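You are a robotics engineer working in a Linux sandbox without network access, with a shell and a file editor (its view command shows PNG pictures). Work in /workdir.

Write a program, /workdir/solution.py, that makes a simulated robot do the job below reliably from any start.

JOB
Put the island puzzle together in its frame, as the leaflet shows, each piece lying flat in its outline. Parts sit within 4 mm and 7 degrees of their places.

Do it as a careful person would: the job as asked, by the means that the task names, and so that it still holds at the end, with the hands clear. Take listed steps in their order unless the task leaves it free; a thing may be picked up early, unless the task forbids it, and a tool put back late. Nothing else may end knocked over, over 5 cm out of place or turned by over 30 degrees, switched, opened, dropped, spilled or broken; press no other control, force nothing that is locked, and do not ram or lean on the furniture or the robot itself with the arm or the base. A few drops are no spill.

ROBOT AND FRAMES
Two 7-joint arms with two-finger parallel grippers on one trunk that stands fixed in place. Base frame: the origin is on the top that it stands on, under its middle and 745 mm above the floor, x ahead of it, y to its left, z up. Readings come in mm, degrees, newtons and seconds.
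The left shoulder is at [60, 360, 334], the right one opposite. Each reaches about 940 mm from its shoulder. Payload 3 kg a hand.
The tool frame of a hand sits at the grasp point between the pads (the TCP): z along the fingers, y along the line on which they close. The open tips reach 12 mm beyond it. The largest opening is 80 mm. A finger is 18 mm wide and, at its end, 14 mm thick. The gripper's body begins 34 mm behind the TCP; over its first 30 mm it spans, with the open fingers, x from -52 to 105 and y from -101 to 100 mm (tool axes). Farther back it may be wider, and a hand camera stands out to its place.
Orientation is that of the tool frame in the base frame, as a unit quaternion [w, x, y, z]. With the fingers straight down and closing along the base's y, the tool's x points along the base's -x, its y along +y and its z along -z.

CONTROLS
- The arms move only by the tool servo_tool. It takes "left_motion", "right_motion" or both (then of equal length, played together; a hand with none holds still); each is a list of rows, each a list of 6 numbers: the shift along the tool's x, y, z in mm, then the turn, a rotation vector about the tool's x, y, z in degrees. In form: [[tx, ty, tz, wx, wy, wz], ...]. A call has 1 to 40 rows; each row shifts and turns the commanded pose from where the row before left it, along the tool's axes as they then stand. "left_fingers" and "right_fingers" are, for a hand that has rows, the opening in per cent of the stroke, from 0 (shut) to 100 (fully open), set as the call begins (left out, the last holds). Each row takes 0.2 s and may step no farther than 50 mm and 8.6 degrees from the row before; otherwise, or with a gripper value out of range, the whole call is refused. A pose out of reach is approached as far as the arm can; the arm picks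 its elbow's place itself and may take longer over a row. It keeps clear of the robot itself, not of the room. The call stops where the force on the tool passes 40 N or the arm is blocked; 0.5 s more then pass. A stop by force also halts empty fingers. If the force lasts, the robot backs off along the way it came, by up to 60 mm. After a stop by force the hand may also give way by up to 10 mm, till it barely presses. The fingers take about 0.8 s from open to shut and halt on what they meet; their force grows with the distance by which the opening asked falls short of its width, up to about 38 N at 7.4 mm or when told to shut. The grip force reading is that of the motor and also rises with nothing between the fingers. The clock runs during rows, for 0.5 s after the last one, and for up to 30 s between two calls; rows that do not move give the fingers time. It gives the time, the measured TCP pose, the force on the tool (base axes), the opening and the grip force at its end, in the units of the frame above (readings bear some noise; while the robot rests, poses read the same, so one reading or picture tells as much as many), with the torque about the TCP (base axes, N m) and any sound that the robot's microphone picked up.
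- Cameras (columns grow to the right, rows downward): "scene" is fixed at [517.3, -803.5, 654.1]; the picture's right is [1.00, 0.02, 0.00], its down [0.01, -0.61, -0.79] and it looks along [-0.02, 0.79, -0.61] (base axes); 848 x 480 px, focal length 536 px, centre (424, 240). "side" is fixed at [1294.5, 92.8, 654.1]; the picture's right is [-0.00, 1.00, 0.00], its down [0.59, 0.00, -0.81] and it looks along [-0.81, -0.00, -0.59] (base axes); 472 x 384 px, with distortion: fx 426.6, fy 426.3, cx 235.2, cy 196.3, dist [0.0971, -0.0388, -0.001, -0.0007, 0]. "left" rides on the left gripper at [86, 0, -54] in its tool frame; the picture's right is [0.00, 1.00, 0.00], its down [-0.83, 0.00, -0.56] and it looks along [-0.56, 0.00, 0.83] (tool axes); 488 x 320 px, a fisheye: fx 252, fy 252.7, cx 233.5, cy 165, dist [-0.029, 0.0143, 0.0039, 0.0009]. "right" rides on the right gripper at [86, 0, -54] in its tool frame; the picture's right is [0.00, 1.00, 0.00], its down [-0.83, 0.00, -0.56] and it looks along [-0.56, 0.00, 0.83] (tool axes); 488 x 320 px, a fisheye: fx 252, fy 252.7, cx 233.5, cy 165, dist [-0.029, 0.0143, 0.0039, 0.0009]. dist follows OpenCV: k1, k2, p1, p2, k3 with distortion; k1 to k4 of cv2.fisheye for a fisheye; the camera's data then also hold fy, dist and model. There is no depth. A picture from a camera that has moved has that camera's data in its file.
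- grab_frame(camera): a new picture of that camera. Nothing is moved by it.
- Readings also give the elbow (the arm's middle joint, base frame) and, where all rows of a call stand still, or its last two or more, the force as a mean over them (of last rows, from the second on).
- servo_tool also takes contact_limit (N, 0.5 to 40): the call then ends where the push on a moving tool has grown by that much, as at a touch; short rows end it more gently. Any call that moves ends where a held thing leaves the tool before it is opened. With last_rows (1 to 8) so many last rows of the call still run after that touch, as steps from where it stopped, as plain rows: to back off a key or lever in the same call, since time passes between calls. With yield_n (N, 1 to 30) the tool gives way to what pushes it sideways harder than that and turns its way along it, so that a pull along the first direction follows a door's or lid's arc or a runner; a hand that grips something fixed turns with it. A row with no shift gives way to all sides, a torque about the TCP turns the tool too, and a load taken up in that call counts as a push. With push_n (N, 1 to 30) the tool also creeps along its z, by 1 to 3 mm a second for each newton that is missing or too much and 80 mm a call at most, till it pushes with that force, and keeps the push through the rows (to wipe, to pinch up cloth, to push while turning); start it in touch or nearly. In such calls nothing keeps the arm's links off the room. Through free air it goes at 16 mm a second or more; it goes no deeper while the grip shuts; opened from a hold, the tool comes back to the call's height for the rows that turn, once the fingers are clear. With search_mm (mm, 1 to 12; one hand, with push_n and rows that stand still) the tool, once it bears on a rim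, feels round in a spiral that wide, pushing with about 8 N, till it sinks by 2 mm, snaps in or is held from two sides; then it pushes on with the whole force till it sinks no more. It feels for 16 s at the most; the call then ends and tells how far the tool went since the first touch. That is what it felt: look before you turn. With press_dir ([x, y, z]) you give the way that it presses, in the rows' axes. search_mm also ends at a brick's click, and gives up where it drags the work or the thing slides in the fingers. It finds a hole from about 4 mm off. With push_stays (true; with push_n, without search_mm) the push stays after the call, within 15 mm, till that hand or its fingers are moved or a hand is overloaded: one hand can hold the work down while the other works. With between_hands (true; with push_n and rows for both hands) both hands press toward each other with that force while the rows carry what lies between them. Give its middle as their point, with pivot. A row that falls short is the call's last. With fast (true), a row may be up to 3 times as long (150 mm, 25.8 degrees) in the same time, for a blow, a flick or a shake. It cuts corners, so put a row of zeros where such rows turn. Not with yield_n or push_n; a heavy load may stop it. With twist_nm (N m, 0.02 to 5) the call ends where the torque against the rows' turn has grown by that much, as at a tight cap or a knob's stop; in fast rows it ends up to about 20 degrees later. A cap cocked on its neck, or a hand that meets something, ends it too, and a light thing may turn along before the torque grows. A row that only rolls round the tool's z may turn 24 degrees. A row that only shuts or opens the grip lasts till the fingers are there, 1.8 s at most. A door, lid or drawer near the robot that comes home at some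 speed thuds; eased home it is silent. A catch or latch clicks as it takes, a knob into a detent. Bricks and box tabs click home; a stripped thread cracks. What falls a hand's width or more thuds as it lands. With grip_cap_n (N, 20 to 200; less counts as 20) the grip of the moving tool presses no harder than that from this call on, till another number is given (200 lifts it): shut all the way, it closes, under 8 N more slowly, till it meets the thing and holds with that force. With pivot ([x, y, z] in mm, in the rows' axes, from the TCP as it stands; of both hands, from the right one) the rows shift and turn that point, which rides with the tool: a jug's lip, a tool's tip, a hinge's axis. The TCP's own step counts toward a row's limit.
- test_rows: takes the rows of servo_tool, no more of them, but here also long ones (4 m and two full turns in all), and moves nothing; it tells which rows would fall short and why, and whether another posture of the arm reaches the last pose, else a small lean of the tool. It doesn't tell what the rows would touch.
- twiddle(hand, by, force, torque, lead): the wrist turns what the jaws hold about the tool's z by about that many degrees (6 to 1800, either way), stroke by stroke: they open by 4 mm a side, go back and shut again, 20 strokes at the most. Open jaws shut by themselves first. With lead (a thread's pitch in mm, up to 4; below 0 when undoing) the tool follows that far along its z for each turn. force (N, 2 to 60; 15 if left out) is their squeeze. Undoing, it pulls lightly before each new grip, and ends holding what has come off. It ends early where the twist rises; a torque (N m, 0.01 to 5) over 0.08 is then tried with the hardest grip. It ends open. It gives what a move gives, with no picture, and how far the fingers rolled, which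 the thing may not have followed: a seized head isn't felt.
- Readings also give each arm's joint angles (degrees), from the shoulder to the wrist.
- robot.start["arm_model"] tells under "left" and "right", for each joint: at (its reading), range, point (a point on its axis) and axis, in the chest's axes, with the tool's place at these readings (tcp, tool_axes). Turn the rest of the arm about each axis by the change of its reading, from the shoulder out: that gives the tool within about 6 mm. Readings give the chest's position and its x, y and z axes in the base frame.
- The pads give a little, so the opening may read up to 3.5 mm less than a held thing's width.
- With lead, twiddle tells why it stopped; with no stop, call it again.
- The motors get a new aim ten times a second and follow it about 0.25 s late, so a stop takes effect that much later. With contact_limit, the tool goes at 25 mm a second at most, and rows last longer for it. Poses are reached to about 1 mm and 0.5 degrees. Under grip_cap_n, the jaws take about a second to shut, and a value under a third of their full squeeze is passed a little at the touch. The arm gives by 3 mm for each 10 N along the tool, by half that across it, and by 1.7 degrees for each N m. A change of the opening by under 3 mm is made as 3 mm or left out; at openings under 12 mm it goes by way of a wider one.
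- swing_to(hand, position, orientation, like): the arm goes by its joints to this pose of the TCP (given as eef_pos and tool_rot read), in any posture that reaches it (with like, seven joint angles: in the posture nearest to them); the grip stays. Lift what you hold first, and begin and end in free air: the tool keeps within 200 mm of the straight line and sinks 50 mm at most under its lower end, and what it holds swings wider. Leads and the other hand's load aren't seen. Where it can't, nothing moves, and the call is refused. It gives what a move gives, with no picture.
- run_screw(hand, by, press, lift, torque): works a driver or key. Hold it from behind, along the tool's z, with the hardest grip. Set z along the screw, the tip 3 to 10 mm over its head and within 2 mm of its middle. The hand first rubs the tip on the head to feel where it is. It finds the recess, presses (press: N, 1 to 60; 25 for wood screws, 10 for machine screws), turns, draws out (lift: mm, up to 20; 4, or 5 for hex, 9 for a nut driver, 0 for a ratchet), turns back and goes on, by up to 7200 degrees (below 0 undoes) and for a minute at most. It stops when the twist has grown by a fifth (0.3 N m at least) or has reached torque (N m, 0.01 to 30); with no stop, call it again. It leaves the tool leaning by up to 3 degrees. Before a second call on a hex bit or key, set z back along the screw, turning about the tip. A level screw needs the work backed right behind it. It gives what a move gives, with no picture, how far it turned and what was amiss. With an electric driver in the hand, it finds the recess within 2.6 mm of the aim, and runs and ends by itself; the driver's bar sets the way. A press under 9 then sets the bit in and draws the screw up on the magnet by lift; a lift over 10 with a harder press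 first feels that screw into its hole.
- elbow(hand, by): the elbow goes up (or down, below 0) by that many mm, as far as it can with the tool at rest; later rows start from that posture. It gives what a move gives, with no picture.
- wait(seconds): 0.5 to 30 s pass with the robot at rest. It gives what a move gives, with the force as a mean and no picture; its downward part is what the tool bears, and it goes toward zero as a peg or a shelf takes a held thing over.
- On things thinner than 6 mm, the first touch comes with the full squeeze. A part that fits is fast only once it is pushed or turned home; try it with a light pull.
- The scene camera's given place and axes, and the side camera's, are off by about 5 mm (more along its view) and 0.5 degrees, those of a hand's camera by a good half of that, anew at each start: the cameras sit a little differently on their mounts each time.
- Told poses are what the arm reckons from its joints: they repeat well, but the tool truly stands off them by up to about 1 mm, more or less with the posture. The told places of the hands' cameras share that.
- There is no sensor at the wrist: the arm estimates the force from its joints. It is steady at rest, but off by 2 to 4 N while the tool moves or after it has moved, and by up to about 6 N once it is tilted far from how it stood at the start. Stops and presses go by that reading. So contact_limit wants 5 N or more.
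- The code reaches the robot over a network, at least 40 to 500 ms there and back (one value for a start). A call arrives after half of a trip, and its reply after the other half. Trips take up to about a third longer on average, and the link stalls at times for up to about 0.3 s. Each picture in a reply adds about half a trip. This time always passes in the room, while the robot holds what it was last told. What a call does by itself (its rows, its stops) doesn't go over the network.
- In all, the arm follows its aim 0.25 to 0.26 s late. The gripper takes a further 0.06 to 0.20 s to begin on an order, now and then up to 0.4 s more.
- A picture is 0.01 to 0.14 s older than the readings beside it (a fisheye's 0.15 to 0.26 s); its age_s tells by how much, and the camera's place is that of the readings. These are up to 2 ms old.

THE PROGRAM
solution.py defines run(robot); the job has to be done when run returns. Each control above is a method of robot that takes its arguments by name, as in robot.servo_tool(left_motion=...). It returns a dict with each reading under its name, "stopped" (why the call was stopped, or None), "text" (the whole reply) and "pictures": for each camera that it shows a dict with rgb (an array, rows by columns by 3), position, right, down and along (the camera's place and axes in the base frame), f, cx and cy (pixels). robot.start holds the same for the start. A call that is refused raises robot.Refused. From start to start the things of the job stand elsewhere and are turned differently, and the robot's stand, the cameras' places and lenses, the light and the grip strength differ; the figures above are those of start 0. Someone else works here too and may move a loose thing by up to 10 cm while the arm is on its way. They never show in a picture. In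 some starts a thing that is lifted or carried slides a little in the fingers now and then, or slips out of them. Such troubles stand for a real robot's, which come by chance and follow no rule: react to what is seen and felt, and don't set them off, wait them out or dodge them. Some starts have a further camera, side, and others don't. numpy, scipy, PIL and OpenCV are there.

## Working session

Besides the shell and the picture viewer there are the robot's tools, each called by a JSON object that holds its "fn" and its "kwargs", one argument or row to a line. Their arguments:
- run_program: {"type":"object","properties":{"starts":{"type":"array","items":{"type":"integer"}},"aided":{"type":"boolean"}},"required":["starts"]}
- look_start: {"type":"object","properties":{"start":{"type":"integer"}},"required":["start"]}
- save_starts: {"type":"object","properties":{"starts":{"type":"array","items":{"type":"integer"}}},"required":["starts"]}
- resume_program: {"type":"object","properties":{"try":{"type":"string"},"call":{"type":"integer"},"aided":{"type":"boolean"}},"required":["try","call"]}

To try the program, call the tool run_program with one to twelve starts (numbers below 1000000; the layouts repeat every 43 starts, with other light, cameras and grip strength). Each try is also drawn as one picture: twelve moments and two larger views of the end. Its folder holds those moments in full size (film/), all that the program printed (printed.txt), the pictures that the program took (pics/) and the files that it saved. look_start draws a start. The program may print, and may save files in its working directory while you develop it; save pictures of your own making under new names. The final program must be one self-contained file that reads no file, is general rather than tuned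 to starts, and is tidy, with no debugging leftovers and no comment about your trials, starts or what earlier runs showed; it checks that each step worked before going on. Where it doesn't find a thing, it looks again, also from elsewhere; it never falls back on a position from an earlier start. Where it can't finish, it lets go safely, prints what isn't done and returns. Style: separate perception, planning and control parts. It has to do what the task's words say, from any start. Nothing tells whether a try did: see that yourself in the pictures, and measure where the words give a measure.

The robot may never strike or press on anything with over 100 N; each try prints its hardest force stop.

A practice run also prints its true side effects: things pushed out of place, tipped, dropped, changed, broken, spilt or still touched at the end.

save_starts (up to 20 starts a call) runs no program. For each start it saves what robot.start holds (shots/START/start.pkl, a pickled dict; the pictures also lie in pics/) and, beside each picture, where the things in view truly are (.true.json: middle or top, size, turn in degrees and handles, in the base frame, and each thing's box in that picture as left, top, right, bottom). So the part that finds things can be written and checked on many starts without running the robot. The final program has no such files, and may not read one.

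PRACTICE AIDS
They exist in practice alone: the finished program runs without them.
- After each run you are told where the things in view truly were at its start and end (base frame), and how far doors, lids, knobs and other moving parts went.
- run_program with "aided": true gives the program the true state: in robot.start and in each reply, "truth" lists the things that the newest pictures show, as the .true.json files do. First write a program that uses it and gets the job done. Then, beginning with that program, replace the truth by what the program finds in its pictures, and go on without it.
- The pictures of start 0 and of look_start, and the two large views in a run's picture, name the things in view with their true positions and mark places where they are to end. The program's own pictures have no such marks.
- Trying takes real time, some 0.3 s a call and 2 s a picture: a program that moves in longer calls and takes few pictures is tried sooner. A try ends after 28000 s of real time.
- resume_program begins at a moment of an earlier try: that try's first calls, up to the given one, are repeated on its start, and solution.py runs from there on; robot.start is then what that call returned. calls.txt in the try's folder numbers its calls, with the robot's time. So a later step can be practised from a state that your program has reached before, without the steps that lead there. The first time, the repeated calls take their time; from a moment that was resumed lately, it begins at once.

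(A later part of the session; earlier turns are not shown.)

{"fn": "run_program", "kwargs": {
  "starts": [33,34,35,36,37,38,39,40,41,42]
}}

```text
start 33: the program ran to its end; ended at 711 s after 362 calls; force stops 0; side effects: none; picture: runs/016_start33/film.png
truly, at the start (base frame, mm): puzzle piece middle [459.0, 85.0, 23.0], turned 70.0 degrees; puzzle piece middle [704.0, -429.0, 23.0], turned -151.0 degrees; puzzle piece middle [459.0, -323.0, 23.0], turned 114.0 degrees; puzzle piece middle [566.0, 80.0, 23.0], turned 56.0 degrees; puzzle piece middle [707.0, -217.0, 23.0], turned -4.0 degrees; puzzle piece middle [686.0, -323.0, 23.0], turned -161.0 degrees; puzzle piece middle [484.0, 229.0, 23.0], turned 164.0 degrees; puzzle piece middle [617.0, 293.0, 23.0], turned 77.0 degrees; puzzle piece middle [415.0, -494.0, 23.0], turned -28.0 degrees; puzzle piece middle [615.0, 172.0, 23.0], turned 97.0 degrees; puzzle piece middle [510.0, -411.0, 23.0], turned 162.0 degrees; puzzle piece middle [579.0, -522.0, 23.0], turned -37.0 degrees; puzzle piece middle [671.0, 81.0, 23.0], turned 98.0 degrees; puzzle frame middle [540.0, -120.0, 15.0], turned 90.0 degrees; red work board middle [565.0, -120.0, 5.0], turned 90.0 degrees; island puzzle leaflet middle [240.0, -1.0, 133.0], turned 78.0 degrees
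truly, at the end (base frame, mm): puzzle piece middle [482.0, -209.0, 28.0], turned 90.0 degrees; puzzle piece middle [477.0, -149.0, 28.0], turned 90.0 degrees; puzzle piece middle [487.0, -95.0, 28.0], turned 90.0 degrees; puzzle piece middle [481.0, -33.0, 28.0], turned 90.0 degrees; puzzle piece middle [546.0, -208.0, 28.0], turned 90.0 degrees; puzzle piece middle [526.0, -165.0, 28.0], turned 90.0 degrees; puzzle piece middle [548.0, -125.0, 28.0], turned 89.0 degrees; puzzle piece middle [542.0, -71.0, 28.0], turned 89.0 degrees; puzzle piece middle [539.0, -21.0, 28.0], turned 90.0 degrees; puzzle piece middle [601.0, -206.0, 28.0], turned 90.0 degrees; puzzle piece middle [596.0, -152.0, 28.0], turned 90.0 degrees; puzzle piece middle [601.0, -92.0, 28.0], turned 90.0 degrees; puzzle piece middle [599.0, -32.0, 28.0], turned 90.0 degrees
The puzzle is complete.

start 34: the program ran to its end; ended at 766 s after 367 calls; force stops 0; side effects: none; picture: runs/016_start34/film.png
truly, at the start (base frame, mm): puzzle piece middle [459.0, 85.0, 23.0], turned 70.0 degrees; puzzle piece middle [623.0, -439.0, 23.0], turned 97.0 degrees; puzzle piece middle [459.0, -323.0, 23.0], turned 114.0 degrees; puzzle piece middle [511.0, 269.0, 23.0], turned 166.0 degrees; puzzle piece middle [708.0, -269.0, 23.0], turned -71.0 degrees; puzzle piece middle [577.0, -547.0, 23.0], turned -161.0 degrees; puzzle piece middle [575.0, 98.0, 23.0], turned -88.0 degrees; puzzle piece middle [666.0, 304.0, 23.0], turned -83.0 degrees; puzzle piece middle [398.0, -497.0, 21.0], turned -32.0 degrees; puzzle piece middle [640.0, 218.0, 23.0], turned -4.0 degrees; puzzle piece middle [510.0, -411.0, 23.0], turned 162.0 degrees; puzzle piece middle [710.0, -99.0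, 23.0], turned -114.0 degrees; puzzle piece middle [671.0, 81.0, 23.0], turned 98.0 degrees; puzzle frame middle [540.0, -120.0, 15.0], turned 90.0 degrees; red work board middle [565.0, -120.0, 5.0], turned 90.0 degrees; red t-shirt middle [540.0, 586.0, 28.0], its own corners (two of the hem, then the upper outer ends) [[603.0, 568.0, 2.0], [574.0, 655.0, 2.0], [544.0, 682.0, 1.0], [584.0, 504.0, 1.0]], the middle of its top edge [440.0, 607.0, 2.0], 20% lying open
truly, at the end (base frame, mm): puzzle piece middle [480.0, -209.0, 28.0], turned 90.0 degrees; puzzle piece middle [476.0, -148.0, 28.0], turned 90.0 degrees; puzzle piece middle [485.0, -94.0, 28.0], turned 90.0 degrees; puzzle piece middle [479.0, -33.0, 28.0], turned 90.0 degrees; puzzle piece middle [545.0, -209.0, 28.0], turned 90.0 degrees; puzzle piece middle [525.0, -165.0, 28.0], turned 90.0 degrees; puzzle piece middle [546.0, -124.0, 28.0], turned 90.0 degrees; puzzle piece middle [540.0, -71.0, 28.0], turned 90.0 degrees; puzzle piece middle [538.0, -23.0, 28.0], turned 90.0 degrees; puzzle piece middle [600.0, -206.0, 28.0], turned 90.0 degrees; puzzle piece middle [594.0, -152.0, 28.0], turned 90.0 degrees; puzzle piece middle [600.0, -93.0, 28.0], turned 90.0 degrees; puzzle piece middle [597.0, -32.0, 28.0], turned 90.0 degrees
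The puzzle is complete.

start 35: the program ran to its end; ended at 784 s after 402 calls; force stops 0; side effects: none; picture: runs/016_start35/film.png
truly, at the start (base frame, mm): puzzle piece middle [526.0, 230.0, 23.0], turned 25.0 degrees; puzzle piece middle [254.0, -399.0, 21.0], turned -146.0 degrees; puzzle piece middle [238.0, -58.0, 23.0], turned 69.0 degrees; puzzle piece middle [598.0, 315.0, 23.0], turned 108.0 degrees; puzzle piece middle [476.0, -167.0, 23.0], turned 41.0 degrees; puzzle piece middle [292.0, -231.0, 23.0], turned 88.0 degrees; puzzle piece middle [764.0, 314.0, 21.0], turned -27.0 degrees; puzzle piece middle [819.0, 201.0, 23.0], turned 68.0 degrees; puzzle piece middle [110.0, -144.0, 23.0], turned 133.0 degrees; puzzle piece middle [630.0, 180.0, 23.0], turned -134.0 degrees; puzzle piece middle [211.0, -156.0, 23.0], turned 117.0 degrees; puzzle piece middle [182.0, -302.0, 23.0], turned 148.0 degrees; puzzle piece middle [703.0, 78.0, 23.0], turned -135.0 degrees; island puzzle leaflet middle [285.0, 238.0, 133.0], turned 45.0 degrees; red work board middle [456.0, 11.0, 5.0], turned 45.0 degrees; puzzle frame middle [438.0, 28.0, 15.0], turned 45.0 degrees
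truly, at the end (base frame, mm): puzzle piece middle [333.0, 6.0, 28.0], turned 45.0 degrees; puzzle piece middle [372.0, 52.0, 28.0], turned 45.0 degrees; puzzle piece middle [418.0, 84.0, 28.0], turned 45.0 degrees; puzzle piece middle [456.0, 132.0, 28.0], turned 45.0 degrees; puzzle piece middle [379.0, -39.0, 28.0], turned 45.0 degrees; puzzle piece middle [395.0, 6.0, 28.0], turned 45.0 degrees; puzzle piece middle [439.0, 20.0, 28.0], turned 45.0 degrees; puzzle piece middle [472.0, 62.0, 28.0], turned 45.0 degrees; puzzle piece middle [506.0, 99.0, 28.0], turned 45.0 degrees; puzzle piece middle [421.0, -76.0, 28.0], turned 45.0 degrees; puzzle piece middle [454.0, -34.0, 28.0], turned 45.0 degrees; puzzle piece middle [499.0, 4.0, 28.0], turned 45.0 degrees; puzzle piece middle [541.0, 50.0, 28.0], turned 45.0 degrees
Piece 0: it did not arrive with the hand.
The puzzle is complete.

start 36: the program ran to its end; ended at 809 s after 381 calls; force stops 0; side effects: none; picture: runs/016_start36/film.png
truly, at the start (base frame, mm): puzzle piece middle [459.0, 85.0, 23.0], turned 70.0 degrees; puzzle piece middle [656.0, -563.0, 20.0], turned 88.0 degrees; puzzle piece middle [459.0, -323.0, 23.0], turned 114.0 degrees; puzzle piece middle [546.0, 290.0, 23.0], turned 32.0 degrees; puzzle piece middle [549.0, -568.0, 19.0], turned 168.0 degrees; puzzle piece middle [678.0, -422.0, 23.0], turned 176.0 degrees; puzzle piece middle [511.0, 166.0, 23.0], turned 116.0 degrees; puzzle piece middle [672.0, 248.0, 23.0], turned 92.0 degrees; puzzle piece middle [458.0, -491.0, 23.0], turned 138.0 degrees; puzzle piece middle [615.0, 172.0, 23.0], turned 97.0 degrees; puzzle piece middle [510.0, -411.0, 23.0], turned 162.0 degrees; puzzle piece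 middle [561.0, -321.0, 23.0], turned 46.0 degrees; puzzle piece middle [671.0, 81.0, 23.0], turned 98.0 degrees; red work board middle [565.0, -120.0, 5.0], turned 90.0 degrees; puzzle frame middle [540.0, -120.0, 15.0], turned 90.0 degrees; red t-shirt middle [540.0, 586.0, 28.0], its own corners (two of the hem, then the upper outer ends) [[603.0, 568.0, 2.0], [574.0, 655.0, 2.0], [544.0, 682.0, 1.0], [584.0, 504.0, 1.0]], the middle of its top edge [440.0, 607.0, 2.0], 20% lying open
truly, at the end (base frame, mm): puzzle piece middle [481.0, -209.0, 28.0], turned 90.0 degrees; puzzle piece middle [476.0, -149.0, 28.0], turned 90.0 degrees; puzzle piece middle [485.0, -95.0, 28.0], turned 90.0 degrees; puzzle piece middle [479.0, -33.0, 28.0], turned 90.0 degrees; puzzle piece middle [546.0, -209.0, 28.0], turned 90.0 degrees; puzzle piece middle [525.0, -166.0, 28.0], turned 90.0 degrees; puzzle piece middle [547.0, -125.0, 28.0], turned 90.0 degrees; puzzle piece middle [540.0, -71.0, 28.0], turned 90.0 degrees; puzzle piece middle [538.0, -22.0, 28.0], turned 90.0 degrees; puzzle piece middle [601.0, -206.0, 28.0], turned 90.0 degrees; puzzle piece middle [595.0, -152.0, 28.0], turned 90.0 degrees; puzzle piece middle [600.0, -93.0, 28.0], turned 90.0 degrees; puzzle piece middle [597.0, -32.0, 28.0], turned 90.0 degrees
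The puzzle is complete.

start 37: the program ran to its end; ended at 891 s after 415 calls; force stops 0; side effects: none; picture: runs/016_start37/film.png
truly, at the start (base frame, mm): puzzle piece middle [597.0, 230.0, 23.0], turned 25.0 degrees; puzzle piece middle [333.0, -359.0, 23.0], turned 14.0 degrees; puzzle piece middle [308.0, -58.0, 23.0], turned 69.0 degrees; puzzle piece middle [779.0, 204.0, 23.0], turned 140.0 degrees; puzzle piece middle [465.0, -210.0, 23.0], turned -9.0 degrees; puzzle piece middle [363.0, -231.0, 23.0], turned 88.0 degrees; puzzle piece middle [691.0, 251.0, 23.0], turned 71.0 degrees; puzzle piece middle [920.0, 229.0, 21.0], turned 12.0 degrees; puzzle piece middle [189.0, -176.0, 23.0], turned 93.0 degrees; puzzle piece middle [795.0, 312.0, 23.0], turned 108.0 degrees; puzzle piece middle [282.0, -156.0, 23.0], turned 117.0 degrees; puzzle piece middle [224.0, -308.0, 20.0], turned -132.0 degrees; puzzle piece middle [744.0, 77.0, 23.0], turned 53.0 degrees; puzzle frame middle [509.0, 28.0, 15.0], turned 45.0 degrees; red work board middle [527.0, 11.0, 5.0], turned 45.0 degrees; island puzzle leaflet middle [233.0, 192.0, 133.0], turned 34.0 degrees
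truly, at the end (base frame, mm): puzzle piece middle [403.0, 6.0, 28.0], turned 45.0 degrees; puzzle piece middle [443.0, 52.0, 28.0], turned 45.0 degrees; puzzle piece middle [488.0, 83.0, 28.0], turned 45.0 degrees; puzzle piece middle [528.0, 131.0, 28.0], turned 45.0 degrees; puzzle piece middle [449.0, -41.0, 28.0], turned 45.0 degrees; puzzle piece middle [466.0, 4.0, 28.0], turned 45.0 degrees; puzzle piece middle [509.0, 18.0, 28.0], turned 44.0 degrees; puzzle piece middle [921.0, 229.0, 21.0], turned 12.0 degrees; puzzle piece middle [577.0, 97.0, 28.0], turned 45.0 degrees; puzzle piece middle [490.0, -77.0, 28.0], turned 45.0 degrees; puzzle piece middle [524.0, -35.0, 28.0], turned 45.0 degrees; puzzle piece middle [569.0, 2.0, 28.0], turned 45.0 degrees; puzzle piece middle [611.0, 48.0, 28.0], turned 45.0 degrees
Piece 0: it did not arrive with the hand.
Piece 9: no arm has a way there.
Piece 9: no arm has a way there.
Piece 9: no arm has a way there.
Piece 9: no arm has a way there.
Piece 9: no arm has a way there.
Piece 9: no arm has a way there.
Piece 9: no arm has a way there.
Piece 9: no arm has a way there.
Piece 9: no arm has a way there.
Piece 9: no arm has a way there.
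Piece 9: no arm has a way there.
Piece 9: no arm has a way there.
Piece 9: no arm has a way there.
Piece 9: no arm has a way there.
Piece 9: no arm has a way there.
Not done: pieces [9] of 13 are not in their outlines.

start 38: the program ran to its end; ended at 735 s after 368 calls; force stops 0; side effects: none; picture: runs/016_start38/film.png
truly, at the start (base frame, mm): puzzle piece middle [437.0, 292.0, 23.0], turned -87.0 degrees; puzzle piece middle [690.0, -324.0, 23.0], turned -82.0 degrees; puzzle piece middle [391.0, -190.0, 20.0], turned 71.0 degrees; puzzle piece middle [566.0, 280.0, 23.0], turned 56.0 degrees; puzzle piece middle [707.0, -114.0, 23.0], turned 66.0 degrees; puzzle piece middle [558.0, -410.0, 14.0], turned -46.0 degrees; puzzle piece middle [452.0, 441.0, 23.0], turned -55.0 degrees; puzzle piece middle [681.0, 491.0, 23.0], turned -16.0 degrees; puzzle piece middle [459.0, -290.0, 23.0], turned 138.0 degrees; puzzle piece middle [615.0, 372.0, 23.0], turned 97.0 degrees; puzzle piece middle [510.0, -211.0, 23.0], turned 162.0 degrees; puzzle piece middle [561.0, -120.0, 23.0], turned 46.0 degrees; puzzle piece middle [568.0, 490.0, 23.0], turned 162.0 degrees; puzzle frame middle [540.0, 80.0, 15.0], turned 90.0 degrees; red work board middle [565.0, 80.0, 5.0], turned 90.0 degrees; island puzzle leaflet middle [220.0, 58.0, 133.0], turned 86.0 degrees
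truly, at the end (base frame, mm): puzzle piece middle [480.0, -10.0, 28.0], turned 90.0 degrees; puzzle piece middle [476.0, 51.0, 28.0], turned 90.0 degrees; puzzle piece middle [485.0, 105.0, 28.0], turned 90.0 degrees; puzzle piece middle [479.0, 166.0, 28.0], turned 90.0 degrees; puzzle piece middle [546.0, -10.0, 28.0], turned 90.0 degrees; puzzle piece middle [525.0, 33.0, 28.0], turned 90.0 degrees; puzzle piece middle [545.0, 74.0, 28.0], turned 90.0 degrees; puzzle piece middle [539.0, 128.0, 28.0], turned 90.0 degrees; puzzle piece middle [537.0, 177.0, 28.0], turned 90.0 degrees; puzzle piece middle [600.0, -6.0, 28.0], turned 90.0 degrees; puzzle piece middle [594.0, 47.0, 28.0], turned 90.0 degrees; puzzle piece middle [599.0, 107.0, 28.0], turned 90.0 degrees; puzzle piece middle [596.0, 168.0, 28.0], turned 90.0 degrees
The puzzle is complete.

start 39: the program ran to its end; ended at 716 s after 375 calls; force stops 0; side effects: none; picture: runs/016_start39/film.png
truly, at the start (base frame, mm): puzzle piece middle [583.0, 332.0, 23.0], turned 6.0 degrees; puzzle piece middle [232.0, -318.0, 14.0], turned -129.0 degrees; puzzle piece middle [308.0, 13.0, 23.0], turned 69.0 degrees; puzzle piece middle [662.0, 255.0, 23.0], turned 70.0 degrees; puzzle piece middle [494.0, -181.0, 23.0], turned -17.0 degrees; puzzle piece middle [581.0, -81.0, 23.0], turned -87.0 degrees; puzzle piece middle [682.0, 411.0, 23.0], turned 138.0 degrees; puzzle piece middle [886.0, 310.0, 23.0], turned -110.0 degrees; puzzle piece middle [164.0, -74.0, 23.0], turned -59.0 degrees; puzzle piece middle [816.0, 385.0, 23.0], turned 40.0 degrees; puzzle piece middle [282.0, -86.0, 23.0], turned 117.0 degrees; puzzle piece middle [377.0, -153.0, 23.0], turned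 -91.0 degrees; puzzle piece middle [773.0, 150.0, 23.0], turned -3.0 degrees; island puzzle leaflet middle [271.0, 301.0, 133.0], turned 40.0 degrees
truly, at the end (base frame, mm): puzzle piece middle [403.0, 78.0, 28.0], turned 45.0 degrees; puzzle piece middle [444.0, 124.0, 28.0], turned 45.0 degrees; puzzle piece middle [488.0, 155.0, 28.0], turned 45.0 degrees; puzzle piece middle [527.0, 203.0, 28.0], turned 45.0 degrees; puzzle piece middle [449.0, 32.0, 28.0], turned 45.0 degrees; puzzle piece middle [466.0, 78.0, 28.0], turned 45.0 degrees; puzzle piece middle [509.0, 91.0, 28.0], turned 45.0 degrees; puzzle piece middle [543.0, 133.0, 28.0], turned 45.0 degrees; puzzle piece middle [576.0, 170.0, 28.0], turned 45.0 degrees; puzzle piece middle [491.0, -5.0, 28.0], turned 45.0 degrees; puzzle piece middle [524.0, 37.0, 28.0], turned 45.0 degrees; puzzle piece middle [570.0, 76.0, 28.0], turned 45.0 degrees; puzzle piece middle [611.0, 120.0, 28.0], turned 45.0 degrees
The puzzle is complete.

start 40: the program ran to its end; ended at 898 s after 389 calls; force stops 0; side effects: none; picture: runs/016_start40/film.png
truly, at the start (base frame, mm): puzzle piece middle [459.0, 185.0, 23.0], turned 70.0 degrees; puzzle piece middle [705.0, -469.0, 19.0], turned -112.0 degrees; puzzle piece middle [501.0, -215.0, 23.0], turned -85.0 degrees; puzzle piece middle [566.0, 180.0, 23.0], turned 56.0 degrees; puzzle piece middle [726.0, -270.0, 23.0], turned 29.0 degrees; puzzle piece middle [620.0, -306.0, 23.0], turned 133.0 degrees; puzzle piece middle [501.0, 308.0, 23.0], turned 172.0 degrees; puzzle piece middle [590.0, 422.0, 20.0], turned -121.0 degrees; puzzle piece middle [348.0, -387.0, 14.0], turned 8.0 degrees; puzzle piece middle [605.0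, 299.0, 23.0], turned -28.0 degrees; puzzle piece middle [510.0, -311.0, 23.0], turned 162.0 degrees; puzzle piece middle [585.0, -496.0, 14.0], turned -170.0 degrees; puzzle piece middle [671.0, 181.0, 23.0], turned 98.0 degrees; puzzle frame middle [540.0, -20.0, 15.0], turned 90.0 degrees; red work board middle [565.0, -20.0, 5.0], turned 90.0 degrees; red t-shirt middle [540.0, 686.0, 28.0], its own corners (two of the hem, then the upper outer ends) [[603.0, 668.0, 2.0], [574.0, 755.0, 2.0], [544.0, 782.0, 1.0], [584.0, 604.0, 1.0]], the middle of its top edge [440.0, 707.0, 2.0], 20% lying open
truly, at the end (base frame, mm): puzzle piece middle [480.0, -109.0, 28.0], turned 90.0 degrees; puzzle piece middle [476.0, -49.0, 28.0], turned 90.0 degrees; puzzle piece middle [485.0, 5.0, 28.0], turned 90.0 degrees; puzzle piece middle [479.0, 67.0, 28.0], turned 90.0 degrees; puzzle piece middle [544.0, -110.0, 28.0], turned 90.0 degrees; puzzle piece middle [524.0, -66.0, 28.0], turned 90.0 degrees; puzzle piece middle [545.0, -26.0, 28.0], turned 90.0 degrees; puzzle piece middle [540.0, 29.0, 28.0], turned 90.0 degrees; puzzle piece middle [538.0, 78.0, 28.0], turned 90.0 degrees; puzzle piece middle [600.0, -106.0, 28.0], turned 90.0 degrees; puzzle piece middle [594.0, -53.0, 28.0], turned 90.0 degrees; puzzle piece middle [599.0, 7.0, 28.0], turned 90.0 degrees; puzzle piece middle [597.0, 68.0, 28.0], turned 90.0 degrees
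Piece 10: it has left the fingers.
The puzzle is complete.

start 41: the program ran to its end; ended at 751 s after 376 calls; force stops 0; side effects: none; picture: runs/016_start41/film.png
truly, at the start (base frame, mm): puzzle piece middle [459.0, 185.0, 23.0], turned 70.0 degrees; puzzle piece middle [634.0, -359.0, 23.0], turned 151.0 degrees; puzzle piece middle [414.0, -278.0, 23.0], turned -82.0 degrees; puzzle piece middle [566.0, 180.0, 23.0], turned 56.0 degrees; puzzle piece middle [725.0, 49.0, 23.0], turned 144.0 degrees; puzzle piece middle [562.0, -514.0, 14.0], turned -86.0 degrees; puzzle piece middle [504.0, 344.0, 23.0], turned -34.0 degrees; puzzle piece middle [672.0, 348.0, 23.0], turned 92.0 degrees; puzzle piece middle [417.0, -392.0, 23.0], turned 13.0 degrees; puzzle piece middle [615.0, 272.0, 23.0], turned 97.0 degrees; puzzle piece middle [510.0, -311.0, 23.0], turned 162.0 degrees; puzzle piece middle [630.0, -226.0, 23.0], turned 110.0 degrees; puzzle piece middle [671.0, 181.0, 23.0], turned 98.0 degrees; red work board middle [565.0, -20.0, 5.0], turned 90.0 degrees; puzzle frame middle [540.0, -20.0, 15.0], turned 90.0 degrees; red t-shirt middle [540.0, 686.0, 28.0], its own corners (two of the hem, then the upper outer ends) [[603.0, 668.0, 2.0], [574.0, 755.0, 2.0], [544.0, 782.0, 1.0], [584.0, 604.0, 1.0]], the middle of its top edge [440.0, 707.0, 2.0], 20% lying open
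truly, at the end (base frame, mm): puzzle piece middle [481.0, -109.0, 28.0], turned 90.0 degrees; puzzle piece middle [477.0, -49.0, 28.0], turned 90.0 degrees; puzzle piece middle [486.0, 4.0, 28.0], turned 90.0 degrees; puzzle piece middle [480.0, 66.0, 28.0], turned 90.0 degrees; puzzle piece middle [546.0, -110.0, 28.0], turned 90.0 degrees; puzzle piece middle [525.0, -65.0, 28.0], turned 90.0 degrees; puzzle piece middle [547.0, -25.0, 28.0], turned 90.0 degrees; puzzle piece middle [540.0, 29.0, 28.0], turned 90.0 degrees; puzzle piece middle [539.0, 78.0, 28.0], turned 90.0 degrees; puzzle piece middle [601.0, -106.0, 28.0], turned 90.0 degrees; puzzle piece middle [595.0, -52.0, 28.0], turned 90.0 degrees; puzzle piece middle [600.0, 7.0, 28.0], turned 90.0 degrees; puzzle piece middle [598.0, 68.0, 28.0], turned 90.0 degrees
The puzzle is complete.

start 42: the program ran to its end; ended at 731 s after 374 calls; force stops 0; side effects: none; picture: runs/016_start42/film.png
truly, at the start (base frame, mm): puzzle piece middle [562.0, 265.0, 23.0], turned 25.0 degrees; puzzle piece middle [272.0, -368.0, 18.0], turned -118.0 degrees; puzzle piece middle [273.0, -23.0, 23.0], turned 69.0 degrees; puzzle piece middle [634.0, 186.0, 23.0], turned 11.0 degrees; puzzle piece middle [205.0, -232.0, 23.0], turned 7.0 degrees; puzzle piece middle [328.0, -195.0, 23.0], turned 88.0 degrees; puzzle piece middle [656.0, 286.0, 23.0], turned 71.0 degrees; puzzle piece middle [855.0, 229.0, 23.0], turned -152.0 degrees; puzzle piece middle [112.0, -110.0, 23.0], turned -44.0 degrees; puzzle piece middle [785.0, 149.0, 23.0], turned -23.0 degrees; puzzle piece middle [246.0, -121.0, 23.0], turned 117.0 degrees; puzzle piece middle [561.0, -79.0, 23.0], turned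 70.0 degrees; puzzle piece middle [777.0, 353.0, 23.0], turned 136.0 degrees; red work board middle [491.0, 46.0, 5.0], turned 45.0 degrees; puzzle frame middle [474.0, 64.0, 15.0], turned 45.0 degrees; island puzzle leaflet middle [240.0, 229.0, 133.0], turned 35.0 degrees
truly, at the end (base frame, mm): puzzle piece middle [368.0, 42.0, 28.0], turned 45.0 degrees; puzzle piece middle [408.0, 88.0, 28.0], turned 45.0 degrees; puzzle piece middle [453.0, 120.0, 28.0], turned 45.0 degrees; puzzle piece middle [492.0, 168.0, 28.0], turned 45.0 degrees; puzzle piece middle [414.0, -4.0, 28.0], turned 45.0 degrees; puzzle piece middle [431.0, 41.0, 28.0], turned 45.0 degrees; puzzle piece middle [475.0, 55.0, 28.0], turned 45.0 degrees; puzzle piece middle [508.0, 99.0, 28.0], turned 45.0 degrees; puzzle piece middle [542.0, 134.0, 28.0], turned 45.0 degrees; puzzle piece middle [456.0, -40.0, 28.0], turned 45.0 degrees; puzzle piece middle [489.0, 2.0, 28.0], turned 45.0 degrees; puzzle piece middle [535.0, 40.0, 28.0], turned 45.0 degrees; puzzle piece middle [577.0, 85.0, 28.0], turned 45.0 degrees
The puzzle is complete.
```

```bash
cd /workdir && ls && md5sum solution.py && ls runs | tail -15 && cat runs/016_start37*/printed.txt | head -60 && cat src/c_planning.py
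```

```text
dev
pics
runs
shots
solution.py
src
start0
v
b939e71c8f0f47bb2b68bab799f6dd83  solution.py
014_start1216
014_start1248
015_start1292
015_start1395
015_start1426
016_start33
016_start34
016_start35
016_start36
016_start37
016_start38
016_start39
016_start40
016_start41
016_start42
Piece 0: it did not arrive with the hand.
Piece 9: no arm has a way there.
Piece 9: no arm has a way there.
Piece 9: no arm has a way there.
Piece 9: no arm has a way there.
Piece 9: no arm has a way there.
Piece 9: no arm has a way there.
Piece 9: no arm has a way there.
Piece 9: no arm has a way there.
Piece 9: no arm has a way there.
Piece 9: no arm has a way there.
Piece 9: no arm has a way there.
Piece 9: no arm has a way there.
Piece 9: no arm has a way there.
Piece 9: no arm has a way there.
Piece 9: no arm has a way there.
Not done: pieces [9] of 13 are not in their outlines.


# ======================================================================================
# Planning
# ======================================================================================

# ---- The order of the pieces and their room in the frame -----------------------------

ENTRY_REACH = 8.0    # a piece may go down this far beside its place and slide in
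LEAST_ROOM, AMPLE_ROOM = 0.3, 3.0


def best_entry(puzzle, piece, placed):
    """The offset at which a piece goes down with the most room round it, and that room."""
    rows, gaps = [], []
    for other, normal, gap, ends in puzzle.sides(piece):
        if other in placed:
            shift = puzzle.seat(other, placed[other]) @ inv(puzzle.seat(other))
            gap += min((transform(shift, at_height(ends, 0.0))[:, :2] - ends) @ normal)
        if other in placed or other < 0:
            rows.append([*normal, *-normal, 1])
            gaps.append(gap)
    x = linprog([0.02] * 4 + [-1], rows + [[0, 0, 0, 0, 1]], gaps + [AMPLE_ROOM],
                bounds=[(0, ENTRY_REACH)] * 4 + [(None, None)]).x
    return np.r_[x[:2] - x[2:4], 0.0], x[4]


def placing_order(puzzle):
    """The reverse of taking the puzzle apart from its middle, the loosest piece first."""
    rest, order = {piece: np.zeros(3) for piece in puzzle.pieces}, []
    while rest:
        order.insert(0, max(rest, key=lambda piece: best_entry(puzzle, piece, rest)[1]
                            - norm(puzzle.middles[piece]) / 1000))
        del rest[order[0]]
    return order


def packing(puzzle, order):
    """Offsets, within their play, at which the pieces leave most room for those that follow."""
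    rows, gaps = [], []
    for rank, piece in enumerate(order):
        for other, normal, gap, _ in puzzle.sides(piece):
            row = np.zeros((len(order), 5))    # a piece's offset at rest and on entry, and its room
            row[piece, :2] = normal
            if other >= 0:
                row[other, :2] = -normal
            rows.append(np.r_[row.ravel(), 0])
            gaps.append(gap)
            if other not in order[rank:]:
                for own, least in ((1, 0), (0, 1)):
                    row[piece] = [0, 0, *normal, own]
                    rows.append(np.r_[row.ravel(), least])
                    gaps.append(gap)
    bounds = [(-3 * PLAY, 3 * PLAY)] * 2 + [(-ENTRY_REACH, ENTRY_REACH)] * 2 + [(0, AMPLE_ROOM)]
    x = linprog([0, 0, 0, 0, -0.1] * len(order) + [-1], rows, gaps,
                bounds=bounds * len(order) + bounds[-1:]).x
    offsets = at_height(x[:-1].reshape(-1, 5)[:, :2], 0.0)
    offsets[order[-1]] = 0.0
    return offsets


# ---- The arms ------------------------------------------------------------------------

SHOULDER = np.array([60.0, -360.0, 334.0])    # of the right arm; the left is its mirror image
UPPER_ARM = np.array([82.5, 0.0, 316.0])
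FOREARM = np.array([-82.5, 0.0, 384.0])
WRIST = np.array([-88.0, 0.0, 207.0])
MIRROR = {"right": np.eye(4), "left": np.diag([1.0, -1, 1, 1])}
JOINT_LOW = np.array([-164.0, -99, -164, 6, -164, -33, -209])
JOINT_HIGH = np.array([164.0, 99, 164, 174, 164, 179, 119])
PARKED = np.array([8.0, -35, 0, 100, 0, 115, -45])
FOLDED = ([-35, 0, 135, 0, 80], [5, 0, 125, 0, 50])    # joints 2 to 6, to swing about the base
UNFOLDING = np.array([0.0, -8, 0, -25, 0, 0, 0])       # takes the hand up and away from the base
CAMERA = np.array([86.0, 0.0, -54.0])
UPRIGHT_LEAN = 27.0    # at this lean the free part of the hand's picture looks straight down

# Balls (x, y, z, radius) in tool axes that cover the two fingers, then the gripper's body,
# its camera and the wrist.
HAND_BALLS = np.array([
    [0, -35, -12, 28], [0, 35, -12, 28],
    [0, -80, -56, 22], [0, -40, -56, 22], [0, 40, -56, 22], [0, 80, -56, 22],
    [0, -68, -82, 36], [0, 68, -82, 36], [-34, -12, -50, 18], [-34, 12, -50, 18],
    [92, -10, -56, 17], [92, 10, -56, 17], [92, 0, -76, 30],
    [0, -50, -150, 50], [0, 50, -150, 50], [0, 0, -220, 62], [0, 0, -255, 45]], float)
# Balls that cover the arm: a joint, shifts along its axis and the next joint's, and a radius.
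ARM_BALLS = np.array([
    [4, 0, 0, 58], [4, 0, 75, 55], [4, -80, 80, 45], [4, -160, 60, 48], [4, -240, 0, 60],
    [4, -320, 0, 60], [3, -58, 0, 60], [3, 58, 0, 60], [2, 230, 0, 64], [2, 130, 0, 64]])
SHOULDER_BALLS = np.array([[1, -85, 0, 65], [1, 85, 0, 58]])


def other_hand(hand):
    return HANDS[hand == HANDS[0]]


def tool_axes(yaw, lean):
    """Fingers down, the camera's side turned to yaw + 180 and raised by lean."""
    return turn_z(yaw) @ np.diag([-1.0, 1, -1]) @ turn_y(lean)


def chain(posture):
    """For postures of the right arm: the joints' axes, points on them, and the tool's pose."""
    axes, points = [], []
    rotation, point = np.eye(3), np.broadcast_to(SHOULDER, posture.shape[:-1] + (3,))
    for joint, link in enumerate([None, None, UPPER_ARM, FOREARM, None, WRIST, None]):
        rotation = rotation @ (turn_y if joint % 2 else turn_z)(posture[..., joint])
        axes.append(rotation[..., 2 - joint % 2])
        points.append(point)
        if link is not None:
            point = point + rotation @ link
    return np.stack(axes, -2), np.stack(points, -2), make_pose(rotation, point)


def tool_pose(hand, posture):
    return MIRROR[hand] @ chain(posture)[2] @ MIRROR[hand]


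def joint_room(posture):
    return np.minimum(posture - JOINT_LOW, JOINT_HIGH - posture).min(-1)


def postures_for(hand, pose):
    """The postures that reach a pose, over the range of the last joint."""
    pose = MIRROR[hand] @ pose @ MIRROR[hand]
    q7 = np.arange(JOINT_LOW[6], JOINT_HIGH[6], 3.0)
    flange = pose[:3, :3] @ turn_z(-q7)
    wrist = pose[:3, 3] - SHOULDER - flange @ WRIST
    upper, fore = norm(UPPER_ARM), norm(FOREARM)
    found = []
    with np.errstate(invalid="ignore"):
        bend = np.arccos(((wrist ** 2).sum(1) - upper ** 2 - fore ** 2) / (2 * upper * fore))
        q4 = np.degrees(bend + np.arctan2(*UPPER_ARM[::2]) - np.arctan2(*FOREARM[::2]))
        along = (turn_y(-q4) @ UPPER_ARM + FOREARM)[:, 2]
        local = np.einsum("nji,nj->ni", flange, wrist)
        spread = np.arccos(along / np.hypot(local[:, 0], local[:, 2]))
        for flip, back in product((1, -1), repeat=2):
            q6 = wrapped(np.degrees(flip * spread - np.arctan2(local[:, 0], local[:, 2])))
            across = np.einsum("nij,nj->ni", turn_y(q6), local)
            q5 = np.degrees(np.arctan2(across[:, 1], -across[:, 0]))
            rest = flange @ turn_y(-q6) @ turn_z(-q5) @ turn_y(-q4)
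            shoulder = np.degrees([np.arctan2(back * rest[:, 1, 2], back * rest[:, 0, 2]),
                                   back * np.arccos(rest[:, 2, 2]),
                                   np.arctan2(back * rest[:, 2, 1], -back * rest[:, 2, 0])])
            found.append(np.column_stack([*shoulder, q4, q5, q6, q7]))
    found = np.concatenate(found)
    return found[joint_room(found) > 4]


def follow(hand, postures, paths):
    """The postures (start, step, joint) that the servo takes along paths, and which keep up."""
    paths, taken = MIRROR[hand] @ paths @ MIRROR[hand], []
    keeps_up = np.ones(len(postures), bool)
    for aims in np.moveaxis(paths, 1, 0):
        before = postures
        for _ in range(3):
            axes, points, tool = chain(postures)
            levers = np.cross(axes, tool[:, None, :3, 3] - points) / 1000
            slopes = np.concatenate([levers, axes], -1)
            turn = np.cross(tool[:, :3, :3], aims[:, :3, :3], axis=1).sum(2) / 2
            error = np.hstack([(aims - tool)[:, :3, 3] / 1000, turn])[..., None]
            square = np.swapaxes(slopes, 1, 2) @ slopes + 1e-4 * np.eye(6)
            postures = postures + np.degrees(slopes @ np.linalg.solve(square, error))[..., 0]
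        keeps_up &= (abs(error).max((1, 2)) < 0.001) & (abs(postures - before).max(1) < 30)
        keeps_up &= joint_room(postures) > 3
        taken.append(postures)
    return np.stack(taken, 1), keeps_up


def awkwardness(posture):
    """Small for a posture with the elbow up, well bent, and all joints far from their ends."""
    q = np.moveaxis(posture, -1, 0)
    return (abs(q[2]) / 60 + abs(q[4]) / 90 + np.maximum(55 - q[3], 0) / 10
            + np.maximum(20 - joint_room(posture), 0) / 10)


def crowding(clearance):
    return np.where(clearance > 0, np.maximum(1 - clearance / 50, 0) * 3, np.inf)


def body_balls(hand, posture, on_hand=HAND_BALLS, on_arm=ARM_BALLS):
    """Middles and radii of balls that cover an arm in postures, the hand's first."""
    axes, points, tool = chain(posture)
    joints = on_arm[:, 0]
    middles = np.concatenate([
        on_hand[:, :3] @ np.swapaxes(tool[..., :3, :3], -1, -2) + tool[..., None, :3, 3],
        points[..., joints, :] + axes[..., joints, :] * on_arm[:, 1:2]
        + axes[..., joints + 1, :] * on_arm[:, 2:3]], -2)
    return middles @ MIRROR[hand][:3, :3], np.r_[on_hand[:, 3], on_arm[:, 3]]


# ---- Ways among the things on the table ----------------------------------------------

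TRAVEL_HEIGHT = FLOOR_TOP + 2 * THICKNESS + KNOB_HEIGHT + 10    # of a carried piece's top
LOOK_HEIGHT = 55.0                                              # of the hand over its grasp
SAFE_HEIGHT = 400.0                                             # of the hand, over all things
PLACING_LEANS = (18, 8, 0, 27, 35, -10)                         # the first shows a held piece best
FETCHING_LEANS = PLACING_LEANS + (43, 51, -16, -22, -28, -36)


@dataclass
class Stance:
    """A hand at a pose. For a grasp: the tool's pose on the piece, and where the piece goes."""
    cost: float
    hand: str
    pose: np.ndarray
    posture: np.ndarray
    grip: np.ndarray = None
    goal: np.ndarray = None


def grip_pose(yaw, lean):
    """The tool on a knob, the finger tips just clear of the piece."""
    height = 3.0 + 8 * np.cos(np.radians(lean)) + 9 * abs(np.sin(np.radians(lean)))
    return make_pose(tool_axes(yaw, lean), [0, 0, height]) @ flat_pose(0, 0, -4)


def drawn_back(pose, distance):
    """The tool moved up as steeply as it can be with a knob between its fingers."""
    across = pose[:3, 1]
    return flat_pose(*distance * unit([0, 0, 1] - across[2] * across)) @ pose


def lifted(pose):
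    """A piece's pose raised until it passes over the others."""
    sag = PIECE_RADIUS * np.sin(np.radians(tilt_of(pose)))
    return raised(pose, max(TRAVEL_HEIGHT + sag - pose[2, 3], 0))


def carry_ways(start, goal):
    """Ways (cost, poses) for a piece from above start to above goal, turning either way."""
    start, goal = lifted(start), lifted(goal)
    turn = wrapped(yaw_of(goal) - yaw_of(start))
    aside = unit(np.cross((goal - start)[:3, 3], [0, 0, 1]))
    for detour, turn in product((0, 90, -90), (turn, turn - np.copysign(360, turn))):
        middle = (start + goal)[:3, 3] / 2 + detour * aside
        via = make_pose(turn_z(-turn / 2) @ goal[:3, :3], middle)
        yield abs(detour) / 60 + abs(turn) / 180, [start, via, goal]


def resting_places(scene, piece, start):
    """Poses at free places toward the frame where a piece can be put down to be gripped anew.

    A slight tilt is kept, as the hand may have no room to undo it.
    """
    places = at_height(grid(scene.frame[:2, 3], (400, 400), 10.0).reshape(-1, 2), BOARD_TOP)
    local = transform(inv(scene.frame), places)
    on_floor = outside_by(rectangle(FRAME_INNER), local) < -PIECE_RADIUS
    places[on_floor, 2] = FLOOR_TOP
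    free = on_floor | (outside_by(rectangle(FRAME_OUTER), local) > PIECE_RADIUS)
    free &= outside_by(scene.board, places) < -PIECE_RADIUS
    for other, pose in scene.poses(but=piece).items():
        gaps = outside_by(scene.puzzle.faces[other].shape, transform(inv(pose), places))
        free &= gaps > PIECE_RADIUS
    rotation = start[:3, :3] if tilt_of(start) < 20 else turn_z(yaw_of(start))
    height = THICKNESS - (scene.puzzle.faces[piece].shape @ rotation[2, :2]).min()
    places, place, poses = places[free], start[:3, 3], []
    for pull in (3.0, 1.0, 0.5):
        places = places[norm(places - place, axis=1) > PIECE_RADIUS]
        if len(places):
            distances = cdist(places, [start[:3, 3], scene.frame[:3, 3]])
            place = places[(distances ** 2 @ [1, pull]).argmin()]
            poses += list(raised(make_pose(turn_z([0, -50, 50]) @ rotation, place), height))
    return poses


class Planner:
    """Chooses hands, postures and ways that keep clear of everything known."""

    YAWS = np.arange(0.0, 360.0, 15.0)
    MAST = (((0, 0, 100), (-150, 0, 950), 45), ((-80, 0, 95), (40, 0, 95), 42),
            ((0, 0, 0), (0, 0, 35), 58))
    BASE_RADIUS = 103.0
    LEAFLET_MARGIN, LOW_MARGIN = 25.0, 4.0

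    def __init__(self, postures, scene, piece=None):
        """Piece is the one that is being moved."""
        self.postures, self.leaflet = postures, scene.leaflet
        self.knobs, self.relief = scene.knobs(but=piece), KDTree(scene.relief(but=piece))

    def leaflet_distance(self, points):
        if self.leaflet is None:
            return points[..., 2] - LEAFLET_SLOPE[2] - self.LEAFLET_MARGIN
        local = transform(inv(self.leaflet), points)
        section = np.array([[0, 0], [LEAFLET_DEPTH, 0], LEAFLET_SLOPE[1:]])
        beside = np.min([distance_to_segment(local[..., 1:], a, b)
                         for a, b in combinations(section, 2)], 0)
        beside *= outside_by(section, local[..., 1:]) > 0
        beyond = np.maximum(abs(local[..., 0]) - LEAFLET_HALF_WIDTH, 0)
        return np.hypot(beside, beyond) - self.LEAFLET_MARGIN

    def clearance(self, hand, posture):
        """The room round an arm while the other is parked. Room over low things counts fourfold."""
        middles, radii = body_balls(hand, posture)
        room = [self.leaflet_distance(middles) - radii]
        room += [distance_to_segment(middles, np.array(a), np.array(b)) - radius - radii
                 for a, b, radius in self.MAST]
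        for side in HANDS:
            shoulder = transform(MIRROR[side], SHOULDER)
            gap = distance_to_segment(middles, shoulder * [1, 1, 0], shoulder) - radii
            room.append(gap[..., :len(HAND_BALLS) if side == hand else None] - self.BASE_RADIUS)
        others, sizes = body_balls(other_hand(hand), PARKED,
                                   on_arm=np.r_[ARM_BALLS, SHOULDER_BALLS])
        gaps = (cdist(middles.reshape(-1, 3), others) - sizes).min(1)
        room.append(gaps.reshape(middles.shape[:-1]) - radii - 35)
        middles, radii = middles[..., 2:, :], radii[2:]
        low = middles[..., 2] - BOARD_TOP
        near = low - radii < 60
        low[near] = np.minimum(low[near], self.relief.query(middles[near])[0])
        room.append(4 * (low - radii - self.LOW_MARGIN))
        return np.concatenate(room, -1).min(-1)

    def strain(self, hand, posture):
        """A posture's awkwardness, and more if it turns the shoulder's bulge to the leaflet."""
        middles, radii = body_balls(hand, posture, HAND_BALLS[:0], SHOULDER_BALLS[:1])
        return awkwardness(posture) + 4 * (self.leaflet_distance(middles) < radii + 5)[..., 0]

    def stances(self, hand, pose, cost=0.0, grip=None):
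        """The best posture for a pose in each of the wrist's ways of lying."""
        postures = postures_for(hand, pose)
        costs = self.strain(hand, postures) + abs(postures - self.postures[hand]).sum(1) / 300
        postures, costs = postures[costs < 14], costs[costs < 14]
        costs += crowding(self.clearance(hand, postures)) + cost
        kinds = np.round(postures[:, 4] / 130)
        chosen = [np.where(kinds == kind, costs, np.inf).argmin()
                  for kind in set(kinds[np.isfinite(costs)])]
        return [Stance(costs[i], hand, pose, postures[i], grip) for i in chosen]

    def viewpoints(self, target, distance, hands=HANDS, yaw=None, lean=UPRIGHT_LEAN):
        """Stances that look at a place from a distance, those nearest to yaw and lean first."""
        found = []
        for hand, turn, extra in product(hands, self.YAWS, (0, -14, 14, -28)):
            axes = tool_axes((yaw or 0.0) + turn, lean + extra)
            eye = target - distance * (axes @ turn_y(-UPRIGHT_LEAN))[:, 2]
            cost = abs(extra) / 10 + (0 if yaw is None else abs(wrapped(turn)) / 15)
            found += self.stances(hand, make_pose(axes, eye - axes @ CAMERA), cost)
        return sorted(found, key=lambda stance: stance.cost)

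    def path_costs(self, hand, postures, paths):
        taken, keeps_up = follow(hand, postures, paths)
        costs, taken = np.full(len(postures), np.inf), taken[keeps_up]
        costs[keeps_up] = (crowding(self.clearance(hand, taken).min(1))
                           + self.strain(hand, taken).max(1) + awkwardness(taken[:, -1]))
        return costs

    def fingers_fit(self, pose):
        """Whether the open fingers keep clear of the other knobs at a pose."""
        tips = transform(pose, [[0, -28, 5], [0, 28, 5]])
        return (distance_to_segment(self.knobs, *tips) > 18).all()

    def grasps(self, start, goals, leans):
        """Stances over a piece from which it can be taken to one of goals, the best first."""
        found, above = [], raised(start, LOOK_HEIGHT)
        for hand in HANDS:
            stances = []
            for yaw, lean in product(self.YAWS, leans):
                grip = grip_pose(yaw, lean)
                if self.fingers_fit(start @ grip):
                    stances += self.stances(hand, above @ grip, abs(lean - leans[0]) / 12, grip)
            if not stances:
                continue
            grips = np.array([stance.grip for stance in stances])[:, None]
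            postures = np.array([stance.posture for stance in stances])
            for goal in goals:
                for extra, way in carry_ways(start, goal):
                    if extra < 1.5 or len(found) < 5:
                        path = steps_along([above, start, *way, goal], 30, 10)
                        costs = self.path_costs(hand, postures, path @ grips) + extra
                        found += [replace(stance, cost=stance.cost + cost, goal=goal)
                                  for stance, cost in zip(stances, costs) if cost < np.inf]
        return sorted(found, key=lambda stance: stance.cost)

    def carry(self, hand, grip, start, goal):
        """The tool's way with a held piece to above goal, or None."""
        best_cost, best = np.inf, None
        for extra, way in carry_ways(start, goal):
            path = steps_along([start, *way, goal], 30, 10) @ grip
            cost = self.path_costs(hand, self.postures[hand][None], path[None])[0] + extra
            if cost < best_cost:
                best_cost, best = cost, [pose @ grip for pose in way]
        return best

    def swing_cost(self, hand, a, b):
        """The cost of going from one posture to another with all joints moving evenly."""
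        share = np.linspace(0, 1, int(abs(b - a)[:6].max() / 3) + 8)
        postures = a + share[:, None] * (b - a)
        places, room = tool_pose(hand, postures)[:, :3, 3], self.clearance(hand, postures)
        from_ends = cdist(places, places[[0, -1]]).min(1)
        lowest = min(places[0, 2], places[-1, 2], 80) - 3 + np.minimum(from_ends / 10, 25)
        if (places[:, 2] < lowest).any() or room.min() < min(0, room[0] - 1):
            return np.inf
        return 1 + abs(b - a).max() / 100 + np.maximum(1 - room / 40, 0).mean() * 4

    def route(self, hand, goal):
        """Postures to swing through with an empty hand, the last being goal, or None."""
        nodes = [self.postures[hand], goal]
        for end in nodes[:2]:
            pose = tool_pose(hand, end)
            for rise in (80, max(40, SAFE_HEIGHT - pose[2, 3])):
                path = steps_along([pose, raised(pose, rise)], 25, 10)
                taken, keeps_up = follow(hand, end[None], path[None])
                nodes += list(taken[keeps_up, -1])
            bearing = np.degrees(np.arctan2(*(chain(end)[2][:3, 3] - SHOULDER)[1::-1]))
            nodes += [np.r_[bearing, joints, end[6]] for joints in FOLDED] + [end + UNFOLDING]
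        nodes = nodes[:2] + [node for node in nodes[2:] + [PARKED]
                             if self.clearance(hand, node) > 5 and joint_room(node) > 3]
        costs = [[self.swing_cost(hand, a, b) if i != j and j > 0 and i != 1 else np.inf
                  for j, b in enumerate(nodes)] for i, a in enumerate(nodes)]
        _, previous = dijkstra(np.array(costs), indices=0, return_predecessors=True)
        route, node = [], 1
        while node > 0:
            route.insert(0, nodes[node])
            node = previous[node]
        return route if node == 0 else None
```

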